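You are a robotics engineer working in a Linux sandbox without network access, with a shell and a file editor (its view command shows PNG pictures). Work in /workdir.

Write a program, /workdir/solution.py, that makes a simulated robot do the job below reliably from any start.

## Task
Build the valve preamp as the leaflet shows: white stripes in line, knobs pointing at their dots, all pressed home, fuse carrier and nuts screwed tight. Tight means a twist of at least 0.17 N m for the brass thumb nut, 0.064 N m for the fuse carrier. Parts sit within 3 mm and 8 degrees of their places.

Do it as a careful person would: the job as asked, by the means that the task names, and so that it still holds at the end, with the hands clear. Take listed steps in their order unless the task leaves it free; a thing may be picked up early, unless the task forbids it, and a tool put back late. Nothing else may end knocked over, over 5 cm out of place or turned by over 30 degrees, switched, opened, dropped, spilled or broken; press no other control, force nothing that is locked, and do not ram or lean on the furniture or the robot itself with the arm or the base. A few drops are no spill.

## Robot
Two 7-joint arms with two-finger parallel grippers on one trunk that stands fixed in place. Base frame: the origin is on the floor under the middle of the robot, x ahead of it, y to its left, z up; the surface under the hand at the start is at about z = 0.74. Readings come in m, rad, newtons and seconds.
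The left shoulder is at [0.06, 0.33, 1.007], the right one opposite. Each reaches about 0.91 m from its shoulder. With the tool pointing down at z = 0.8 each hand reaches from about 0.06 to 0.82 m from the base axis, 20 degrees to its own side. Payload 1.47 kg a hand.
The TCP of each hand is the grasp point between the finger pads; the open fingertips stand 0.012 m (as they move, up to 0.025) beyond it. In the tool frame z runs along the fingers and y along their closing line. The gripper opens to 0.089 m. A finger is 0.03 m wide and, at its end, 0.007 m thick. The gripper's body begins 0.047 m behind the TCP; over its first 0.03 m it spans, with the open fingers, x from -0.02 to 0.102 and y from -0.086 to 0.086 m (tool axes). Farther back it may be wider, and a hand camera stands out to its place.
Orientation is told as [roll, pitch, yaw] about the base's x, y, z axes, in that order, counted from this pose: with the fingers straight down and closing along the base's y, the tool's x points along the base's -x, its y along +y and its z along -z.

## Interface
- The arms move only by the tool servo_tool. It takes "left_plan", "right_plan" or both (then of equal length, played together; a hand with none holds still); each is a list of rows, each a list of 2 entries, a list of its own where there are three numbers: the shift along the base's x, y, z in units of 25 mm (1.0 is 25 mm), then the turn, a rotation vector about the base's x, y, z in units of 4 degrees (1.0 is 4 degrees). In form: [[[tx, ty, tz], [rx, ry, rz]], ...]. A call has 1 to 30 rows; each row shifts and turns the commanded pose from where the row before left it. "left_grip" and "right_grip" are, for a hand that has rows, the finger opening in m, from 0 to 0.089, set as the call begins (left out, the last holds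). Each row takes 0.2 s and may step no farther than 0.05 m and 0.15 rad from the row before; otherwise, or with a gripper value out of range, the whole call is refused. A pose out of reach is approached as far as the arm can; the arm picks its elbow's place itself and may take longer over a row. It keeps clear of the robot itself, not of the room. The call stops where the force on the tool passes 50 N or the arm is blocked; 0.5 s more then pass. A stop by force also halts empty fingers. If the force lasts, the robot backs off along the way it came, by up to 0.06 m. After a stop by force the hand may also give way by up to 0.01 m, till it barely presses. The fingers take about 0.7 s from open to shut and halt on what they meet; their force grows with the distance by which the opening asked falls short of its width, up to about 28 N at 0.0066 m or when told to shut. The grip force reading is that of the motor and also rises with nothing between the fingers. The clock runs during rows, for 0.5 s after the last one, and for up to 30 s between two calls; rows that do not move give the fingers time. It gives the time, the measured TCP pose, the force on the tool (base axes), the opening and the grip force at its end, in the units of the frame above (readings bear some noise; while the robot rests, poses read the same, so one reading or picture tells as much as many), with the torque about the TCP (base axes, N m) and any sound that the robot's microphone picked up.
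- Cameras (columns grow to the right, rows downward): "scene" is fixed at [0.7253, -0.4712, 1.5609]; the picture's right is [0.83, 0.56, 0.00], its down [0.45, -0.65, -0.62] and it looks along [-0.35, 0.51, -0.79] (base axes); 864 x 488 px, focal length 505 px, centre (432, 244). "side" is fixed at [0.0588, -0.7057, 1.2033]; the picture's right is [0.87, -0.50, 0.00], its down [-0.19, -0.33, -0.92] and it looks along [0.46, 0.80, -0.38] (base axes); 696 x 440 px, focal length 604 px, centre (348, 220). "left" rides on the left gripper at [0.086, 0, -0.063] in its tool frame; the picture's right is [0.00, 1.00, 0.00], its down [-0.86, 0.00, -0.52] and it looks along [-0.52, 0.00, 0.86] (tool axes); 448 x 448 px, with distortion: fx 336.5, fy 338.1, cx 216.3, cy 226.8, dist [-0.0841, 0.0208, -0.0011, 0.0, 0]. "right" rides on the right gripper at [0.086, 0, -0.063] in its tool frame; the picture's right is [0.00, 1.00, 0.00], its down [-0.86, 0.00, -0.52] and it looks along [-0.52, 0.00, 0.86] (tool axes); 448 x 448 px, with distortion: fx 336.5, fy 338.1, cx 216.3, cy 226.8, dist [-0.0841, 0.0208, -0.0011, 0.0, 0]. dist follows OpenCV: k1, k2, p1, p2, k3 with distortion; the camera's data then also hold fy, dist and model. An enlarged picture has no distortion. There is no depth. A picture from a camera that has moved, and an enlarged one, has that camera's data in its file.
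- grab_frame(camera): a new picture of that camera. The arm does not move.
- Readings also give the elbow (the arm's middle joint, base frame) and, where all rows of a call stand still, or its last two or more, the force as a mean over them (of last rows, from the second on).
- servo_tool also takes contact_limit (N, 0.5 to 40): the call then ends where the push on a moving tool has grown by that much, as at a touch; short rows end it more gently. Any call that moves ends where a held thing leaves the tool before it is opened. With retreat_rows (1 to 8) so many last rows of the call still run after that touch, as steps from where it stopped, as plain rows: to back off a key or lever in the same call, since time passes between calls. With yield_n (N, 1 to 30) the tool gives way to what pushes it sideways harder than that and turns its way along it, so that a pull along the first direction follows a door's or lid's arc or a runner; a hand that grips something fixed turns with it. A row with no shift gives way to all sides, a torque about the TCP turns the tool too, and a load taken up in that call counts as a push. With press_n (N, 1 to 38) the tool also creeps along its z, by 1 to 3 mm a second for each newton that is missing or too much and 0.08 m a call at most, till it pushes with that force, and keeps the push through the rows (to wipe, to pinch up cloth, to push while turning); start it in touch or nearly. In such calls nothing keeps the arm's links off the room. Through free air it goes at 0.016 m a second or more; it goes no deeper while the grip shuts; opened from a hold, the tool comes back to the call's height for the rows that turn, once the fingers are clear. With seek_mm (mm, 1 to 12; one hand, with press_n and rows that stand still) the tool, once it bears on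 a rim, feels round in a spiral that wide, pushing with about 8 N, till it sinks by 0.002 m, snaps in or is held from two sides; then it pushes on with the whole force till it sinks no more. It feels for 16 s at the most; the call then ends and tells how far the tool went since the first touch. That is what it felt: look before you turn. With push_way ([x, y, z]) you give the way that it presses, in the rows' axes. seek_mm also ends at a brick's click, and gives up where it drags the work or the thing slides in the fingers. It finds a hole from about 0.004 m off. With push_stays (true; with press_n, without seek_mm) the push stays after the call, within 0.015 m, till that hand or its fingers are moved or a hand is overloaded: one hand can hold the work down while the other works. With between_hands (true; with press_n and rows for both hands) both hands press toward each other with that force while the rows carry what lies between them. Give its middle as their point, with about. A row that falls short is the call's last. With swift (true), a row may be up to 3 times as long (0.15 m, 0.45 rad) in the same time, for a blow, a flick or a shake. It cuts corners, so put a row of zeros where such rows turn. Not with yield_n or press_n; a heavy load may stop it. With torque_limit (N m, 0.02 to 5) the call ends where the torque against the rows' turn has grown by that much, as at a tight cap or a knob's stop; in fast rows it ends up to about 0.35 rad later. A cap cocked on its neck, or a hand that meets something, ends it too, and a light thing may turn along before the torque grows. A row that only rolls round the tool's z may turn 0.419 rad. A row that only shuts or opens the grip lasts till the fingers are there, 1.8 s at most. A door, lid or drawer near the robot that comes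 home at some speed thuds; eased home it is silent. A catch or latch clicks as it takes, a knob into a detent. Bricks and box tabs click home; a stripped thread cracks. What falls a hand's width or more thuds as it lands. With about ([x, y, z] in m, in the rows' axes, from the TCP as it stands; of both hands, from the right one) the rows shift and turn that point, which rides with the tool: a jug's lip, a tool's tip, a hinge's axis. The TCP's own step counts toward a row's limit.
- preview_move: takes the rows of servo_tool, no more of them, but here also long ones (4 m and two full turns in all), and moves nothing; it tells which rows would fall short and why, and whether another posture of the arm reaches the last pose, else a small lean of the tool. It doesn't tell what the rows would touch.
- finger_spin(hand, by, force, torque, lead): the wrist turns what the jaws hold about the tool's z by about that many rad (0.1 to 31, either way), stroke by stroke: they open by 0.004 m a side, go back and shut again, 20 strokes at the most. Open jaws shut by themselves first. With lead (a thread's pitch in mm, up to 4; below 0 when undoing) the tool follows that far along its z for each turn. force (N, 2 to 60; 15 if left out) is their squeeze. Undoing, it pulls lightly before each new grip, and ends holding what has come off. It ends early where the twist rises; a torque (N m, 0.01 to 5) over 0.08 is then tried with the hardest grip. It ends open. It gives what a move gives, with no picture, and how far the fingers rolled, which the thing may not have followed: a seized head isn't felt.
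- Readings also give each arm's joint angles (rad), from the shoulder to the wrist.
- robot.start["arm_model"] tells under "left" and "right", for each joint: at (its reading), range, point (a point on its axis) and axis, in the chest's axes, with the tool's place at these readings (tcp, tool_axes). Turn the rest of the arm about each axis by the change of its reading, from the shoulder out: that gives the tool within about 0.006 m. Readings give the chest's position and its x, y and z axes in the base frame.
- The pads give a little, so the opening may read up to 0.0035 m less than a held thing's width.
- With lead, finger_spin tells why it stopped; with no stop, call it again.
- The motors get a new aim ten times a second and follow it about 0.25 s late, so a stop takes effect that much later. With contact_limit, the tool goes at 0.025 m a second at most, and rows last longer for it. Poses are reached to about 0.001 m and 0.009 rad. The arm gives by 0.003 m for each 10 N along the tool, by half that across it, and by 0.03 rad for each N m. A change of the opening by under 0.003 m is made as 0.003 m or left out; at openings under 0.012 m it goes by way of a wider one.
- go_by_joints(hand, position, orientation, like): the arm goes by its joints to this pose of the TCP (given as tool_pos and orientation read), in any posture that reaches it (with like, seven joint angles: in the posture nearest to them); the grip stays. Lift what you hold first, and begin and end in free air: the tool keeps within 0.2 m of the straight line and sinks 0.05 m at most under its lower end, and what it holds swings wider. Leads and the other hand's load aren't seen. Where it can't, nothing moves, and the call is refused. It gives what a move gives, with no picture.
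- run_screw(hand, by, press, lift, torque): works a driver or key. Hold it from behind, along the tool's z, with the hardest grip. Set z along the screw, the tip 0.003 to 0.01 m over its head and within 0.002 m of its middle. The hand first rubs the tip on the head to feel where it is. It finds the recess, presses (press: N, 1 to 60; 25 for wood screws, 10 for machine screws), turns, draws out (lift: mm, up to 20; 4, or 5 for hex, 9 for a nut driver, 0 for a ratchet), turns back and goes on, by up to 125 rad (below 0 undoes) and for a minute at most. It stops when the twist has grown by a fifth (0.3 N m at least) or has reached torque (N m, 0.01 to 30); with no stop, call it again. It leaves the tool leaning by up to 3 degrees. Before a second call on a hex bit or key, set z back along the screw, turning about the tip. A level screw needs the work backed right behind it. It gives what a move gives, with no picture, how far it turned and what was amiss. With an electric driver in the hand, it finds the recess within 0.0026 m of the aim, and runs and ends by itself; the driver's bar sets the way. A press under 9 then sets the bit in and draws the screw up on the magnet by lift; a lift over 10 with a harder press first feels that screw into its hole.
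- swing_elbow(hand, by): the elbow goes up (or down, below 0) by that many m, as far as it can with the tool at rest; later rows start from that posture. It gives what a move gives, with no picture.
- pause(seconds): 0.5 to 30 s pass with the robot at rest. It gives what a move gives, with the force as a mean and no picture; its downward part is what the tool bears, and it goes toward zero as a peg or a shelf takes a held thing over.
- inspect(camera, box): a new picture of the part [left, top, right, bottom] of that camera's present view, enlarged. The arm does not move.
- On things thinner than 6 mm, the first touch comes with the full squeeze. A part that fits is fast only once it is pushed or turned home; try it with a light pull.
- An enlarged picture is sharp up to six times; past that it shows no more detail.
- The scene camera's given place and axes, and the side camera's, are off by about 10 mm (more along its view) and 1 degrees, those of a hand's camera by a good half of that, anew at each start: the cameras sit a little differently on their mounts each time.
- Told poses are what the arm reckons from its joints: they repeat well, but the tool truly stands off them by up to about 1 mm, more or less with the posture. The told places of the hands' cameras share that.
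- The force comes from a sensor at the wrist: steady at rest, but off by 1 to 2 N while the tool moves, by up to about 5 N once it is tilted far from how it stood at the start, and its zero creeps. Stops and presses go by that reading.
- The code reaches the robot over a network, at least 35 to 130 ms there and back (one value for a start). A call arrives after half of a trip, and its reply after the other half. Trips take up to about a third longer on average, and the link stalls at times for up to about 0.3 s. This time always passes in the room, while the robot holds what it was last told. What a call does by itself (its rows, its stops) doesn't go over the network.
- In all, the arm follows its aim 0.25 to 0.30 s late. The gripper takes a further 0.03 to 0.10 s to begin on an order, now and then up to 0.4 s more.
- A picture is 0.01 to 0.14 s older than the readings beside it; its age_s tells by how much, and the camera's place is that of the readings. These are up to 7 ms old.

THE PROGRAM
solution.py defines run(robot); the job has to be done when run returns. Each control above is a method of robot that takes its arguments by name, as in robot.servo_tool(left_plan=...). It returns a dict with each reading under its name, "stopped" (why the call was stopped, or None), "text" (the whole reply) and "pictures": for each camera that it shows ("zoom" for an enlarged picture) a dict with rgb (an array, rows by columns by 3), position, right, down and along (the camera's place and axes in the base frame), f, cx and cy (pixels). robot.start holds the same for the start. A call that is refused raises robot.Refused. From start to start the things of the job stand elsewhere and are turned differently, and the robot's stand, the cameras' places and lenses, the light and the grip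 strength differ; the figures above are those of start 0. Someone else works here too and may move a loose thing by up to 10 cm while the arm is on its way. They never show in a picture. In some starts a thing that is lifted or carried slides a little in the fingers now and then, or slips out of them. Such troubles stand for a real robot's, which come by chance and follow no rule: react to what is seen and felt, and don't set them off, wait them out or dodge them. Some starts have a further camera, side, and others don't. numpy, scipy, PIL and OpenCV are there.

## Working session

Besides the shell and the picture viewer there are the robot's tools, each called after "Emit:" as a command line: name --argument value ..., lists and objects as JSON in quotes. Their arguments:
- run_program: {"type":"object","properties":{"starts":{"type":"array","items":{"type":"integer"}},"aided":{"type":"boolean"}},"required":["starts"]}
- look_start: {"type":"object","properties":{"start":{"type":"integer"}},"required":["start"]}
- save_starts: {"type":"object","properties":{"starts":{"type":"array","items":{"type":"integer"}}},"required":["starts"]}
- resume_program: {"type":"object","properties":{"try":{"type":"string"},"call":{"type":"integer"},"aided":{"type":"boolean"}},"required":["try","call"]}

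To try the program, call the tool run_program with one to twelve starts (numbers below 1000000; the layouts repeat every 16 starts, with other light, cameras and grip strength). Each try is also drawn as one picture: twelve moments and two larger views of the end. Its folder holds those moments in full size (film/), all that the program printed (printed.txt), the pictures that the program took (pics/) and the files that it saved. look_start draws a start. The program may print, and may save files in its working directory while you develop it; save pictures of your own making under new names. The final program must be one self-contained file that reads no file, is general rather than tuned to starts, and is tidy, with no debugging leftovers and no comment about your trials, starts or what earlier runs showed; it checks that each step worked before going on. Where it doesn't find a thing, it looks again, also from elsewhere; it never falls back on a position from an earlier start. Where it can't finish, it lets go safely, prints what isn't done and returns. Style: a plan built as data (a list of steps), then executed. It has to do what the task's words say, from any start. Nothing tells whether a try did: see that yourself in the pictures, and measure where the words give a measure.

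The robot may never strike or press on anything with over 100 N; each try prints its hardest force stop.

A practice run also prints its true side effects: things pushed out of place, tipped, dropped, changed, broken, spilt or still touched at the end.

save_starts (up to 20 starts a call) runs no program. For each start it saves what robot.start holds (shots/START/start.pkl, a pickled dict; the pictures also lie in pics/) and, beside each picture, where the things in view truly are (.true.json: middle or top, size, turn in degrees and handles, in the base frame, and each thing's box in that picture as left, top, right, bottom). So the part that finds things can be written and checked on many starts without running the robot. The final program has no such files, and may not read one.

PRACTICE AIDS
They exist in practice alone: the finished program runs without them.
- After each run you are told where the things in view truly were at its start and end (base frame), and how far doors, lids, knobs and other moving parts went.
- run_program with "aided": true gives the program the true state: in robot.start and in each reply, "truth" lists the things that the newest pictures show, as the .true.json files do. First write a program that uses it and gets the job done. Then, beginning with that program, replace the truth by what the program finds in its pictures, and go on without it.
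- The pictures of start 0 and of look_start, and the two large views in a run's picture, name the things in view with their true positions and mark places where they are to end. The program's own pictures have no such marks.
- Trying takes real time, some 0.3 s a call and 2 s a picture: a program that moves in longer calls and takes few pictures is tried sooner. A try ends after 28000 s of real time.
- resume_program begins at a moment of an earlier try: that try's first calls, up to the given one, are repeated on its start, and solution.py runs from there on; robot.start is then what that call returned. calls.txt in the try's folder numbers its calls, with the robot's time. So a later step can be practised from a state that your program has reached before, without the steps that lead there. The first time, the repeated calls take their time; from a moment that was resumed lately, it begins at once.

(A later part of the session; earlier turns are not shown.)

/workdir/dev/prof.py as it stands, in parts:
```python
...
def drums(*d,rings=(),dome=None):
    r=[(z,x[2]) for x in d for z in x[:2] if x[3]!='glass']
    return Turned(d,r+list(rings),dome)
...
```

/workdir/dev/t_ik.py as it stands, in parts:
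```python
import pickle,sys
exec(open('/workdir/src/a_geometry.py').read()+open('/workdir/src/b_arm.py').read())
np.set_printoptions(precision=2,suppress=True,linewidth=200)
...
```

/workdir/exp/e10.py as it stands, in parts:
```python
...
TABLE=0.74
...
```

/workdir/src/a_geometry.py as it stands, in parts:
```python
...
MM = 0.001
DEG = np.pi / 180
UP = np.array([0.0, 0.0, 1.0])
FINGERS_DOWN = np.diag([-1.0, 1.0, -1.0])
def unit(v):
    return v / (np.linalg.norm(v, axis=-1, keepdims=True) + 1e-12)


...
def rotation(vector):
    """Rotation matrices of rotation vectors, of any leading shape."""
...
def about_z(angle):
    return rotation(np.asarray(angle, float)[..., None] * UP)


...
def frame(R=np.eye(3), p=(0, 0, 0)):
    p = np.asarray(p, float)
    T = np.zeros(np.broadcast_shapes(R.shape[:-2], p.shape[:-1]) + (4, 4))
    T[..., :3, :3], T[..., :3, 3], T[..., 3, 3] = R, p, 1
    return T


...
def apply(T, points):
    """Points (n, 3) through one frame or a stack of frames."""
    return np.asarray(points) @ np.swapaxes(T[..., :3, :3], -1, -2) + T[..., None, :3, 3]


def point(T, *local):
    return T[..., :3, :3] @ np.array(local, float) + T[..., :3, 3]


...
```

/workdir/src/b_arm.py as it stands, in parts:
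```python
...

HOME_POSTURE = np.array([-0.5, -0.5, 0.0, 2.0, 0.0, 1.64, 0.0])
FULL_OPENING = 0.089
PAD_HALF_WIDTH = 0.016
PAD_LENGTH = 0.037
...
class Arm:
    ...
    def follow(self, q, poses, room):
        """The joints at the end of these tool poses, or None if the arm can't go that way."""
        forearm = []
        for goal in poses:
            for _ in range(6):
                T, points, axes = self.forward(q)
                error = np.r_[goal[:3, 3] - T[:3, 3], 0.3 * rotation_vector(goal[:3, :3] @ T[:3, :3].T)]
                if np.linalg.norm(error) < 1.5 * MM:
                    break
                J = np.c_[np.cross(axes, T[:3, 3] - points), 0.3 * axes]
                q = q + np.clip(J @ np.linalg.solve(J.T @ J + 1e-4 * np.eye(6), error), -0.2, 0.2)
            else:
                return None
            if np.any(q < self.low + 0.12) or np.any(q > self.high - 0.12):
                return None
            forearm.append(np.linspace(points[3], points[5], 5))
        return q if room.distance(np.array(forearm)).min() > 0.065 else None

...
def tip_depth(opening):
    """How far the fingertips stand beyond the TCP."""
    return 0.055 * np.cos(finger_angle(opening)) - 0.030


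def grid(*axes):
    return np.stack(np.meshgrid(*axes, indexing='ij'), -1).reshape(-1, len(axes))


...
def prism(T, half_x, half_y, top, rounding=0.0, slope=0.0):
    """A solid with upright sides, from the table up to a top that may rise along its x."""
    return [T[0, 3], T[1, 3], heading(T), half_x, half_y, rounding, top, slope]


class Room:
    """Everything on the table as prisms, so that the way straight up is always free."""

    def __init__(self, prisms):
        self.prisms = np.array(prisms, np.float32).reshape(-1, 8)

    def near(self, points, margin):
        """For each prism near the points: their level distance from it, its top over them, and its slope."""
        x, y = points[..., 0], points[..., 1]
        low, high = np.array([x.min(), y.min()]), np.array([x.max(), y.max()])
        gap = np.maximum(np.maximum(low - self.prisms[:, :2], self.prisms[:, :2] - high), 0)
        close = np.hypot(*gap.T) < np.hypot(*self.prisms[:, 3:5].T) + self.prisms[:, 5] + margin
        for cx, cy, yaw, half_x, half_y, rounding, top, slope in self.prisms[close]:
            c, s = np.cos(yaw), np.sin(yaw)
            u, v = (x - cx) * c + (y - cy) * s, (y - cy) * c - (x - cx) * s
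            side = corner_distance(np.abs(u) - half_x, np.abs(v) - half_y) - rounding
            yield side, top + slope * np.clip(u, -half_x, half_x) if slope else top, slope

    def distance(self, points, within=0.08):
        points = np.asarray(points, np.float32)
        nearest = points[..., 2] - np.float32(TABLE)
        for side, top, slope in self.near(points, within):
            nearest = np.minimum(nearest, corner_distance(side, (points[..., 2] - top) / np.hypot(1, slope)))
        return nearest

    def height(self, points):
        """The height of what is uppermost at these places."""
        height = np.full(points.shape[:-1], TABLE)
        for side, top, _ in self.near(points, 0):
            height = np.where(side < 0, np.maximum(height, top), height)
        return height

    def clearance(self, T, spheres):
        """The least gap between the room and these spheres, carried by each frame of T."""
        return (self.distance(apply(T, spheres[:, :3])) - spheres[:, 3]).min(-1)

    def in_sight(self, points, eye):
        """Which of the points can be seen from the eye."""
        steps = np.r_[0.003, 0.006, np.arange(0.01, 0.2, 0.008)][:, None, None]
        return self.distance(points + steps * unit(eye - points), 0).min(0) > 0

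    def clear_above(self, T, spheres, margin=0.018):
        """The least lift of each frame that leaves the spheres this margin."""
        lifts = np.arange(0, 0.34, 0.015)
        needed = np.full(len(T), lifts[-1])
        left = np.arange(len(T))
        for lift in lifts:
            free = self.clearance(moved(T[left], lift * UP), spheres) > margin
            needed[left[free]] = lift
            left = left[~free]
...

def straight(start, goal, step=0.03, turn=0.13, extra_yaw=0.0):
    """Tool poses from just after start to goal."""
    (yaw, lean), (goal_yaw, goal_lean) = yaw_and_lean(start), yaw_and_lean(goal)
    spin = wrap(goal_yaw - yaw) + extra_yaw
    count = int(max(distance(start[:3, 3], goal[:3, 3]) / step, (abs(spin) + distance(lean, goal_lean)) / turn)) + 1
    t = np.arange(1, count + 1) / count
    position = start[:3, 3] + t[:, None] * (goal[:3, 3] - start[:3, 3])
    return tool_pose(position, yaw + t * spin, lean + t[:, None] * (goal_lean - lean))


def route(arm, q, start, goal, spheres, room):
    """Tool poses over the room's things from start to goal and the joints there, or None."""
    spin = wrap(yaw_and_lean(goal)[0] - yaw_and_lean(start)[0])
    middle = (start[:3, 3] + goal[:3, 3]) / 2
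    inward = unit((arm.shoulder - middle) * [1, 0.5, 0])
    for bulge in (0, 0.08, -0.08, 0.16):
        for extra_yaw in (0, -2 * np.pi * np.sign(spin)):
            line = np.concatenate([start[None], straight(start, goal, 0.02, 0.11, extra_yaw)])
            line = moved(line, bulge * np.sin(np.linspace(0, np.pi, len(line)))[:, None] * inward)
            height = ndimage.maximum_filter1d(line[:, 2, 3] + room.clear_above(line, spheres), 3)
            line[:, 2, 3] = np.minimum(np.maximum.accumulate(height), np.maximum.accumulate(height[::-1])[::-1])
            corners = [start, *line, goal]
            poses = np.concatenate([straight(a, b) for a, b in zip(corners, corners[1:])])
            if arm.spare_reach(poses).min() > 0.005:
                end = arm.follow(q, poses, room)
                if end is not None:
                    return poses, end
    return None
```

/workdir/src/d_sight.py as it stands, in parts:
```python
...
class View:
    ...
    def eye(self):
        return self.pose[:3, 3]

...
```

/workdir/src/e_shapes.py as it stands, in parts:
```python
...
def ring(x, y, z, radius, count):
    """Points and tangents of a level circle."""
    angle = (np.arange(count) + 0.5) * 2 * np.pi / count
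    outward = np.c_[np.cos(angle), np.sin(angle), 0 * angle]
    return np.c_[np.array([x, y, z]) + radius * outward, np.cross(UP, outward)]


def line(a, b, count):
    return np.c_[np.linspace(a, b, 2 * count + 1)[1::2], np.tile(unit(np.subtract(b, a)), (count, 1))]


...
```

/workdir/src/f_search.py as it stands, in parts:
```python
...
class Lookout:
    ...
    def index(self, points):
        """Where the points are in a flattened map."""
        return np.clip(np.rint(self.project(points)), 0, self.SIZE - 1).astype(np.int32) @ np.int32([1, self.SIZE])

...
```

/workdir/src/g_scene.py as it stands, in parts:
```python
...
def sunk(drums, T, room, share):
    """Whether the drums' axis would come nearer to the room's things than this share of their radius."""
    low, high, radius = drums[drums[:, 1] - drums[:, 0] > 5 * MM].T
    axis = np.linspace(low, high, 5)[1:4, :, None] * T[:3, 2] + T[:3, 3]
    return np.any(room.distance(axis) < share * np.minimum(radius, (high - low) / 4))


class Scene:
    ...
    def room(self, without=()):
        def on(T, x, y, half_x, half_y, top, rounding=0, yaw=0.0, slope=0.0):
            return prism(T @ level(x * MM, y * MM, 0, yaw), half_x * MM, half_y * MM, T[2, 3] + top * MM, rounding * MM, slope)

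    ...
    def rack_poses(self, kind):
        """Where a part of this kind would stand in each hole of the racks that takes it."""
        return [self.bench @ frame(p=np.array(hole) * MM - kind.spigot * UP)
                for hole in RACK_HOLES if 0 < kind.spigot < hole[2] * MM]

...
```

```bash
cd /workdir; python3 - <<'E'
p='/workdir/src/b_arm.py'; s=open(p).read()
a=s.index("class Room:"); b=s.index("def straight(")
s=s[:a]+'''class Room:
    """Everything on the table as prisms, so that the way straight up is always free."""

    def __init__(self, prisms):
        self.prisms = np.array(prisms, np.float32).reshape(-1, 8)

    def overlap(self, points, radius=0.0):
        """How far balls at these points would have to rise to be clear of everything."""
        shape = np.shape(points)[:-1]
        x, y, z = np.reshape(points, (-1, 3)).T.astype(np.float32)
        radius = np.broadcast_to(np.float32(radius), shape).ravel()
        bottom, widest = z - radius, radius.max()
        rise = np.maximum(np.float32(TABLE) - bottom, 0)
        reach = np.hypot(*self.prisms[:, 3:5].T) + self.prisms[:, 5] + widest
        close = np.all((self.prisms[:, :2] + reach[:, None] > [x.min(), y.min()])
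                       & (self.prisms[:, :2] - reach[:, None] < [x.max(), y.max()]), 1)
        for (cx, cy, yaw, half_x, half_y, rounding, top, slope), far in zip(self.prisms[close], reach[close]):
            k = np.flatnonzero((bottom < top + slope * (half_x + widest)) & (abs(x - cx) < far) & (abs(y - cy) < far))
            if len(k):
                c, s, dx, dy = np.cos(yaw), np.sin(yaw), x[k] - cx, y[k] - cy
                u, v = dx * c + dy * s, dy * c - dx * s
                gap = np.hypot(np.maximum(abs(u) - half_x, 0), np.maximum(abs(v) - half_y, 0)) - rounding
                bulge = np.sqrt(np.maximum(radius[k] ** 2 - np.maximum(gap, 0) ** 2, 0) * (1 + slope ** 2))
                needed = top + slope * np.clip(u, -half_x, half_x) + bulge - z[k]
                rise[k] = np.maximum(rise[k], needed * (gap <= radius[k]))
        return rise.reshape(shape)

    def height(self, points):
        """The height of what is uppermost at these places."""
        return self.overlap(points * [1, 1, 0])

    def lift(self, T, balls, margin):
        """How far each frame of T would have to rise for its balls (x, y, z, radius) to keep this margin."""
        return self.overlap(apply(T, balls[..., :3]), balls[..., 3] + margin).max(-1)

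    def in_sight(self, points, eye):
        """Which of the points can be seen from the eye."""
        steps = np.r_[0.003, 0.006, np.arange(0.01, 0.2, 0.008)][:, None, None]
        return self.overlap(points + np.minimum(steps, distance(eye, points)[:, None]) * unit(eye - points)).max(0) == 0


'''+s[b:]
s=s.replace('''        forearm = []
''','''        low, high = np.minimum(self.low + 0.12, q - 0.03), np.maximum(self.high - 0.12, q + 0.03)
        forearm = []
''').replace("if np.any(q < self.low + 0.12) or np.any(q > self.high - 0.12):","if np.any(q < low) or np.any(q > high):")
s=s.replace("return q if room.distance(np.array(forearm)).min() > 0.065 else None","return None if room.overlap(np.array(forearm), 0.065).any() else q")
s=s.replace("height = ndimage.maximum_filter1d(line[:, 2, 3] + room.clear_above(line, spheres), 3)","""lift = np.maximum(room.lift(line, spheres, 0.018), Room([STRAY_THINGS]).lift(line, spheres, 0))
            height = ndimage.maximum_filter1d(line[:, 2, 3] + lift, 3)""")
s=s.replace('''class Room:''','''STRAY_THINGS = prism(np.eye(4), 2, 2, MAT + 0.05)


class Room:''')
s=s.replace("spheres","balls").replace("SPHERES","BALLS")
s=s.replace("HOME_POSTURE = np.array(","TABLE = 0.74\nMAT = TABLE + 0.012\nHOME_POSTURE = np.array(")
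open(p,'w').write(s)
for p in('/workdir/src/c_hand.py','/workdir/src/d_sight.py'):
    s=open(p).read().replace("spheres","balls"); open(p,'w').write(s)
p='/workdir/src/g_scene.py'; s=open(p).read()
s=s.replace("return np.any(room.distance(axis) < share * np.minimum(radius, (high - low) / 4))","return room.overlap(axis, share * np.minimum(radius, (high - low) / 4)).any()")
open(p,'w').write(s)
E
cat > src/h_plan.py <<'E'


# ---------------------------------------------------------------- choosing grips and moves

TURNS = 24
SPINS = frame(about_z(np.arange(TURNS) * 2 * np.pi / TURNS))
SPIN_SUMS = (np.arange(TURNS)[:, None] + np.arange(TURNS)) % TURNS
FINGER_PLAY = 3.5 * MM
MOVE_COST = 4.0


@dataclass
class Grip:
    """The tool's frame in the part's, how wide the part is there, and how poor a hold that is."""
    frame: np.ndarray
    width: float
    cost: float

    @property
    def opening(self):
        return min(self.width + 2 * FINGER_PLAY + 0.008 * (self.width > 0.05), FULL_OPENING)

    @property
    def balls(self):
        """The hand, with its fingers both open and shut on the part."""
        return np.vstack([finger_balls(self.opening), finger_balls(self.width)[:9], HOUSING_BALLS + [0, 0, 0, 3 * MM]])


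def grip_at(R, tips, width, cost):
    return Grip(frame(R, np.array(tips) - tip_depth(width) * R[:, 2]), width, cost)


def side_grip(shape, slant, depth, level_at):
    """A grip across a turned part with the fingers slanted from its axis, their tips' middle this far
    past the axis and this high up it; None if the pads would hold too little of it."""
    R = rotation([0, -slant, 0]) @ FINGERS_DOWN
    tips = [np.sign(slant) * depth, 0, level_at]
    z = np.arange(0, shape.length, 0.5 * MM)
    radius = np.max([r * ((z >= low) & (z <= high)) for low, high, r in shape.drums], 0)
    across, _, along = ((z[:, None] * UP - tips) @ R).T
    inset = np.minimum(PAD_HALF_WIDTH - np.abs(across), np.minimum(-along, PAD_LENGTH + along))
    widest = np.max(radius * (inset > -2 * MM))
    held = z[(inset > 1.5 * MM) & (radius > widest - 0.3 * MM)]
    if widest < 0.009 or len(held) < 12:
        return None
    lever = abs(held.mean() - shape.length / 2) * abs(np.sin(slant))
    return grip_at(R, tips, 2 * widest, 0.012 / np.ptp(held) + lever / 0.04)


def grips_on(shape):
    """Grips across a turned part at all slants, and from end to end."""
    low = shape.drums[shape.drums[:, 2] > 0.009, 0].min()
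    levels = np.linspace(low + 2.5 * MM, shape.length - 5 * MM, 7)
    depths = shape.radius - np.array([2, 4.5, 7]) * MM
    grips = []
    for slant in np.array([0, 20, 35, 42, 50, 58, 70, 90, 110, 125, 135, 145, 160]) * DEG:
        for sign in ((1, -1) if slant else (1,)):
            for depth in (depths - PAD_HALF_WIDTH * abs(np.cos(slant)) if slant > 0.5 else [0]):
                for level_at in (levels if slant < 2 else shape.length + low - levels):
                    grips.append(side_grip(shape, sign * slant, depth, level_at))
    if shape.length < FULL_OPENING - 0.005:
        for sign in (1, -1):
            R = np.array([[0, sign, 0], [0, 0, sign], [1, 0, 0]], float).T
            grips += [grip_at(R, [depth, 0, shape.length / 2], shape.length, 3 + 0.008 / depth) for depth in depths]
    return [grip for grip in grips if grip]


@dataclass(eq=False)
class Rest:
    """A pose in which a part may be left, and from what height it may be let go."""
    pose: np.ndarray
    drop: float = 0.0
    hole: float = 0.0


@dataclass
class Move:
    hand: Hand
    grip: Grip
    rest: Rest
    pick: np.ndarray
    put: np.ndarray


def rests_for(kind, scene, room):
    """Free holes of the racks, and free spots on the mat to stand or lay the part on."""
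    shape = kind.shape
    rests = [Rest(pose, kind.spigot - 7 * MM, kind.spigot) for pose in scene.rack_poses(kind)
             if not room.overlap(point(pose, 0, 0, kind.spigot + shape.radius + 0.003), shape.radius + 0.002)]
    spots = apply(scene.bench, grid(np.arange(-0.36, 0.37, 0.02), np.arange(-0.135, 0.25, 0.02), [0]))
    sizes = np.arange(0.01, 0.1, 0.005)
    space = np.array([room.overlap(spots + (size / 3 + MM) * UP, size / 3) == 0 for size in sizes[:1]][0], float)
    rim = ring(0, 0, 0.004, 1, 24)[:, :3] * [1, 1, 0]
    for size in sizes:
        space[(space >= size - 0.006) | (space == 1)] = size
        space[room.overlap(spots[:, None] + size * rim + 0.004 * UP).any(1) & (space == size)] -= 0.005
    return rests
E
echo
```

```text
(no output)
```

```bash
cd /workdir; ls; ls src dev; wc -l src/*.py; cat src/a_geometry.py src/b_arm.py
```

```text
data
dev
ds.py
exp
last.sh
mk.sh
mont.py
pics
runs
short.sh
shots
solution.py
src
start0
v
dev:
bench.py
cal.py
col.py
core.py
edges.py
lab.py
leaf.py
m1.py
m2.py
m3.py
mkgt.py
ortho.py
prof.py
prof2.py
prof3.py
show.py
t_dbg.py
t_find.py
t_flat.py
t_ik.py
t_mark.py

src:
a_geometry.py
b_arm.py
c_hand.py
d_sight.py
e_shapes.py
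f_search.py
g_scene.py
h_plan.py
  107 src/a_geometry.py
  183 src/b_arm.py
  144 src/c_hand.py
  168 src/d_sight.py
  138 src/e_shapes.py
   90 src/f_search.py
  194 src/g_scene.py
   97 src/h_plan.py
 1121 total
"""Builds the valve preamp shown on the leaflet with a two-armed robot.

The hand cameras are calibrated on the chassis, then used to find every part. Each step of
PLAN brings one part to its place, by way of other resting places where the part has to be
stood up or passed to the other arm, and is checked by touch, sound and sight.
"""
import re
from dataclasses import dataclass, field

import cv2
import numpy as np
from scipy import ndimage

# ---------------------------------------------------------------- geometry

MM = 0.001
DEG = np.pi / 180
UP = np.array([0.0, 0.0, 1.0])
FINGERS_DOWN = np.diag([-1.0, 1.0, -1.0])


def unit(v):
    return v / (np.linalg.norm(v, axis=-1, keepdims=True) + 1e-12)


def wrap(angle):
    return (angle + np.pi) % (2 * np.pi) - np.pi


def rotation(vector):
    """Rotation matrices of rotation vectors, of any leading shape."""
    v = np.asarray(vector, float)
    angle = np.linalg.norm(v, axis=-1)[..., None, None] + 1e-12
    k = np.zeros(v.shape + (3,))
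    k[..., 2, 1], k[..., 0, 2], k[..., 1, 0] = v[..., 0], v[..., 1], v[..., 2]
    k = (k - np.swapaxes(k, -1, -2)) / angle
    return np.eye(3) + np.sin(angle) * k + (1 - np.cos(angle)) * (k @ k)


def rotation_vector(R):
    """The inverse of rotation, for turns short of half a turn."""
    v = np.stack([R[..., 2, 1] - R[..., 1, 2], R[..., 0, 2] - R[..., 2, 0], R[..., 1, 0] - R[..., 0, 1]], -1)
    angle = np.arctan2(np.linalg.norm(v, axis=-1), np.trace(R, axis1=-2, axis2=-1) - 1)
    return unit(v) * angle[..., None]


def about_z(angle):
    return rotation(np.asarray(angle, float)[..., None] * UP)


def swing(a, b):
    """The shortest rotation that takes the unit vector a to b."""
    normal = np.cross(a, b) + [1e-9, 0, 0]
    angle = np.arctan2(np.linalg.norm(normal, axis=-1), np.sum(a * b, -1))
    return rotation(unit(normal) * angle[..., None])


def frame(R=np.eye(3), p=(0, 0, 0)):
    p = np.asarray(p, float)
    T = np.zeros(np.broadcast_shapes(R.shape[:-2], p.shape[:-1]) + (4, 4))
    T[..., :3, :3], T[..., :3, 3], T[..., 3, 3] = R, p, 1
    return T


def level(x, y, z, yaw):
    return frame(about_z(yaw), (x, y, z))


def inverse(T):
    R = np.swapaxes(T[..., :3, :3], -1, -2)
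    return frame(R, -(R @ T[..., :3, 3:])[..., 0])


def moved(T, shift):
    return frame(T[..., :3, :3], T[..., :3, 3] + shift)


def apply(T, points):
    """Points (n, 3) through one frame or a stack of frames."""
    return np.asarray(points) @ np.swapaxes(T[..., :3, :3], -1, -2) + T[..., None, :3, 3]


def point(T, *local):
    return T[..., :3, :3] @ np.array(local, float) + T[..., :3, 3]


def heading(T):
    return np.arctan2(T[..., 1, 0], T[..., 0, 0])


def distance(a, b):
    return np.linalg.norm(np.subtract(a, b), axis=-1)


def tool_pose(position, yaw, lean=(0, 0, 0)):
    """Fingers down, turned by yaw, then tilted by the level rotation vector lean."""
    return frame(rotation(lean) @ about_z(yaw) @ FINGERS_DOWN, position)


def yaw_and_lean(T):
    tilt = swing(-UP, T[..., :3, 2])
    return heading(np.swapaxes(tilt, -1, -2) @ T[..., :3, :3] @ FINGERS_DOWN), rotation_vector(tilt)


def tilt_of(T):
    """The angle of a tool's fingers from straight down."""
    return np.arccos(np.clip(-T[..., 2, 2], -1, 1))


# ---------------------------------------------------------------- the arm and the room it needs

TABLE = 0.74
MAT = TABLE + 0.012
HOME_POSTURE = np.array([-0.5, -0.5, 0.0, 2.0, 0.0, 1.64, 0.0])
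FULL_OPENING = 0.089
PAD_HALF_WIDTH = 0.016
PAD_LENGTH = 0.037
CAMERA_MOUNT = frame(np.array([[0, 1, 0], [-0.8552, 0, -0.5183], [-0.5183, 0, 0.8552]]).T, (0.086, 0, -0.063))


class Arm:
    """Kinematics of one arm; follow() moves the joints the way the servo does."""

    def __init__(self, model, chest):
        self.at = np.array(model['at'])
        self.low, self.high = np.array(model['range']).T
        self.points = np.array(model['point'])
        self.axes = unit(np.array(model['axis']))
        self.tool = frame(np.array(model['tool_axes']).T, model['tcp'])
        self.chest = chest
        self.shoulder = point(chest, *self.points[0])

    def forward(self, q):
        """The tool's frame, and a point and the axis of each joint."""
        R = rotation((q - self.at)[:, None] * self.axes)
        chain = frame(R, self.points - (R @ self.points[..., None])[..., 0])
        chain[0] = self.chest @ chain[0]
        for j in range(1, 7):
            chain[j] = chain[j - 1] @ chain[j]
        points = (chain[:, :3, :3] @ self.points[..., None])[..., 0] + chain[:, :3, 3]
        return chain[-1] @ self.tool, points, (chain[:, :3, :3] @ self.axes[..., None])[..., 0]

    def follow(self, q, poses, room):
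        """The joints at the end of these tool poses, or None if the arm can't go that way."""
        low, high = np.minimum(self.low + 0.12, q - 0.03), np.maximum(self.high - 0.12, q + 0.03)
        forearm = []
        for goal in poses:
            for _ in range(6):
                T, points, axes = self.forward(q)
                error = np.r_[goal[:3, 3] - T[:3, 3], 0.3 * rotation_vector(goal[:3, :3] @ T[:3, :3].T)]
                if np.linalg.norm(error) < 1.5 * MM:
                    break
                J = np.c_[np.cross(axes, T[:3, 3] - points), 0.3 * axes]
                q = q + np.clip(J @ np.linalg.solve(J.T @ J + 1e-4 * np.eye(6), error), -0.2, 0.2)
            else:
                return None
            if np.any(q < low) or np.any(q > high):
                return None
            forearm.append(np.linspace(points[3], points[5], 5))
        return None if room.overlap(np.array(forearm), 0.065).any() else q

    def spare_reach(self, T):
        """How much farther the arm could stretch, or cross to the other arm's side."""
        along = T[..., :3, 2]
        wrist = T[..., :3, 3] - 0.247 * along
        axial = np.sum((wrist - self.shoulder) * along, -1)
        radial = distance(wrist - axial[..., None] * along, self.shoulder)
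        side = np.sign(self.shoulder[1])
        crossing = 0.27 + np.minimum(side * wrist[..., 1], side * T[..., 1, 3])
        return np.minimum(0.649 - np.hypot(axial, radial - 0.076), crossing)


def finger_angle(opening):
    return np.arcsin((opening / 2 - 0.009) / 0.055)


def tip_depth(opening):
    """How far the fingertips stand beyond the TCP."""
    return 0.055 * np.cos(finger_angle(opening)) - 0.030


def grid(*axes):
    return np.stack(np.meshgrid(*axes, indexing='ij'), -1).reshape(-1, len(axes))


def finger_balls(opening):
    """Rows of x, y, z, radius in the tool's frame that cover both fingers."""
    face, tip, bend = opening / 2, tip_depth(opening), finger_angle(opening) + 24.5 * DEG
    elbow = np.array([0, 0.035 + 0.052 * np.sin(bend), -0.091 + 0.052 * np.cos(bend), 0.009])
    finger = np.vstack([
        grid([-PAD_HALF_WIDTH, PAD_HALF_WIDTH], [face, face + 0.007], [tip], [0]),
        grid(np.linspace(-0.0125, 0.0125, 5), [face + 0.0035], [tip - 0.0035], [0.0035]),
        grid([-0.0125, 0.0125], [face + 0.0035], tip - np.array([0.012, 0.023, 0.035]), [0.0035]),
        grid([-0.0065, 0, 0.0065], [face + 0.010], tip - np.array([0.0135, 0.025, 0.037]), [0.0035]),
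        np.linspace([0, face + 0.011, tip - 0.045, 0.009], elbow, 6),
        np.linspace(elbow, [0, 0.035, -0.091, 0.009], 4)[1:3]])
    return np.vstack([finger, finger * [1, -1, 1, 1]])


HOUSING_BALLS = np.vstack([
    grid([-0.015, 0, 0.015], np.linspace(-0.039, 0.039, 5), [-0.056], [0.013]),
    grid([-0.012, 0.012], [-0.03, 0, 0.03], [-0.085, -0.12], [0.023]),
    grid([-0.05], [-0.011, 0.011], [-0.088, -0.112], [0.011]),
    grid([0.082, 0.099], [-0.009, 0.009], [-0.08], [0.015]),
    [[0.094, 0, -0.072, 0.014], [0.094, 0, -0.092, 0.016], [0.06, 0, -0.105, 0.014]],
    grid([0], [0], [-0.16, -0.2, -0.25], [0.055])])


def hand_balls(opening):
    return np.vstack([finger_balls(opening), HOUSING_BALLS])


def prism(T, half_x, half_y, top, rounding=0.0, slope=0.0):
    """A solid with upright sides, from the table up to a top that may rise along its x."""
    return [T[0, 3], T[1, 3], heading(T), half_x, half_y, rounding, top, slope]


STRAY_THINGS = prism(np.eye(4), 2, 2, MAT + 0.05)


class Room:
    """Everything on the table as prisms, so that the way straight up is always free."""

    def __init__(self, prisms):
        self.prisms = np.array(prisms, np.float32).reshape(-1, 8)

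    def overlap(self, points, radius=0.0):
        """How far balls at these points would have to rise to be clear of everything."""
        shape = np.shape(points)[:-1]
        x, y, z = np.reshape(points, (-1, 3)).T.astype(np.float32)
        radius = np.broadcast_to(np.float32(radius), shape).ravel()
        bottom, widest = z - radius, radius.max()
        rise = np.maximum(np.float32(TABLE) - bottom, 0)
        reach = np.hypot(*self.prisms[:, 3:5].T) + self.prisms[:, 5] + widest
        close = np.all((self.prisms[:, :2] + reach[:, None] > [x.min(), y.min()])
                       & (self.prisms[:, :2] - reach[:, None] < [x.max(), y.max()]), 1)
        for (cx, cy, yaw, half_x, half_y, rounding, top, slope), far in zip(self.prisms[close], reach[close]):
            k = np.flatnonzero((bottom < top + slope * (half_x + widest)) & (abs(x - cx) < far) & (abs(y - cy) < far))
            if len(k):
                c, s, dx, dy = np.cos(yaw), np.sin(yaw), x[k] - cx, y[k] - cy
                u, v = dx * c + dy * s, dy * c - dx * s
                gap = np.hypot(np.maximum(abs(u) - half_x, 0), np.maximum(abs(v) - half_y, 0)) - rounding
                bulge = np.sqrt(np.maximum(radius[k] ** 2 - np.maximum(gap, 0) ** 2, 0) * (1 + slope ** 2))
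                needed = top + slope * np.clip(u, -half_x, half_x) + bulge - z[k]
                rise[k] = np.maximum(rise[k], needed * (gap <= radius[k]))
        return rise.reshape(shape)

    def height(self, points):
        """The height of what is uppermost at these places."""
        return self.overlap(points * [1, 1, 0])

    def lift(self, T, balls, margin):
        """How far each frame of T would have to rise for its balls (x, y, z, radius) to keep this margin."""
        return self.overlap(apply(T, balls[..., :3]), balls[..., 3] + margin).max(-1)

    def in_sight(self, points, eye):
        """Which of the points can be seen from the eye."""
        steps = np.r_[0.003, 0.006, np.arange(0.01, 0.2, 0.008)][:, None, None]
        return self.overlap(points + np.minimum(steps, distance(eye, points)[:, None]) * unit(eye - points)).max(0) == 0


def straight(start, goal, step=0.03, turn=0.13, extra_yaw=0.0):
    """Tool poses from just after start to goal."""
    (yaw, lean), (goal_yaw, goal_lean) = yaw_and_lean(start), yaw_and_lean(goal)
    spin = wrap(goal_yaw - yaw) + extra_yaw
    count = int(max(distance(start[:3, 3], goal[:3, 3]) / step, (abs(spin) + distance(lean, goal_lean)) / turn)) + 1
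    t = np.arange(1, count + 1) / count
    position = start[:3, 3] + t[:, None] * (goal[:3, 3] - start[:3, 3])
    return tool_pose(position, yaw + t * spin, lean + t[:, None] * (goal_lean - lean))


def route(arm, q, start, goal, balls, room):
    """Tool poses over the room's things from start to goal and the joints there, or None."""
    spin = wrap(yaw_and_lean(goal)[0] - yaw_and_lean(start)[0])
    middle = (start[:3, 3] + goal[:3, 3]) / 2
    inward = unit((arm.shoulder - middle) * [1, 0.5, 0])
    for bulge in (0, 0.08, -0.08, 0.16):
        for extra_yaw in (0, -2 * np.pi * np.sign(spin)):
            line = np.concatenate([start[None], straight(start, goal, 0.02, 0.11, extra_yaw)])
            line = moved(line, bulge * np.sin(np.linspace(0, np.pi, len(line)))[:, None] * inward)
            lift = np.maximum(room.lift(line, balls, 0.018), Room([STRAY_THINGS]).lift(line, balls, 0))
            height = ndimage.maximum_filter1d(line[:, 2, 3] + lift, 3)
            line[:, 2, 3] = np.minimum(np.maximum.accumulate(height), np.maximum.accumulate(height[::-1])[::-1])
            corners = [start, *line, goal]
            poses = np.concatenate([straight(a, b) for a, b in zip(corners, corners[1:])])
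            if arm.spare_reach(poses).min() > 0.005:
                end = arm.follow(q, poses, room)
                if end is not None:
                    return poses, end
    return None
```

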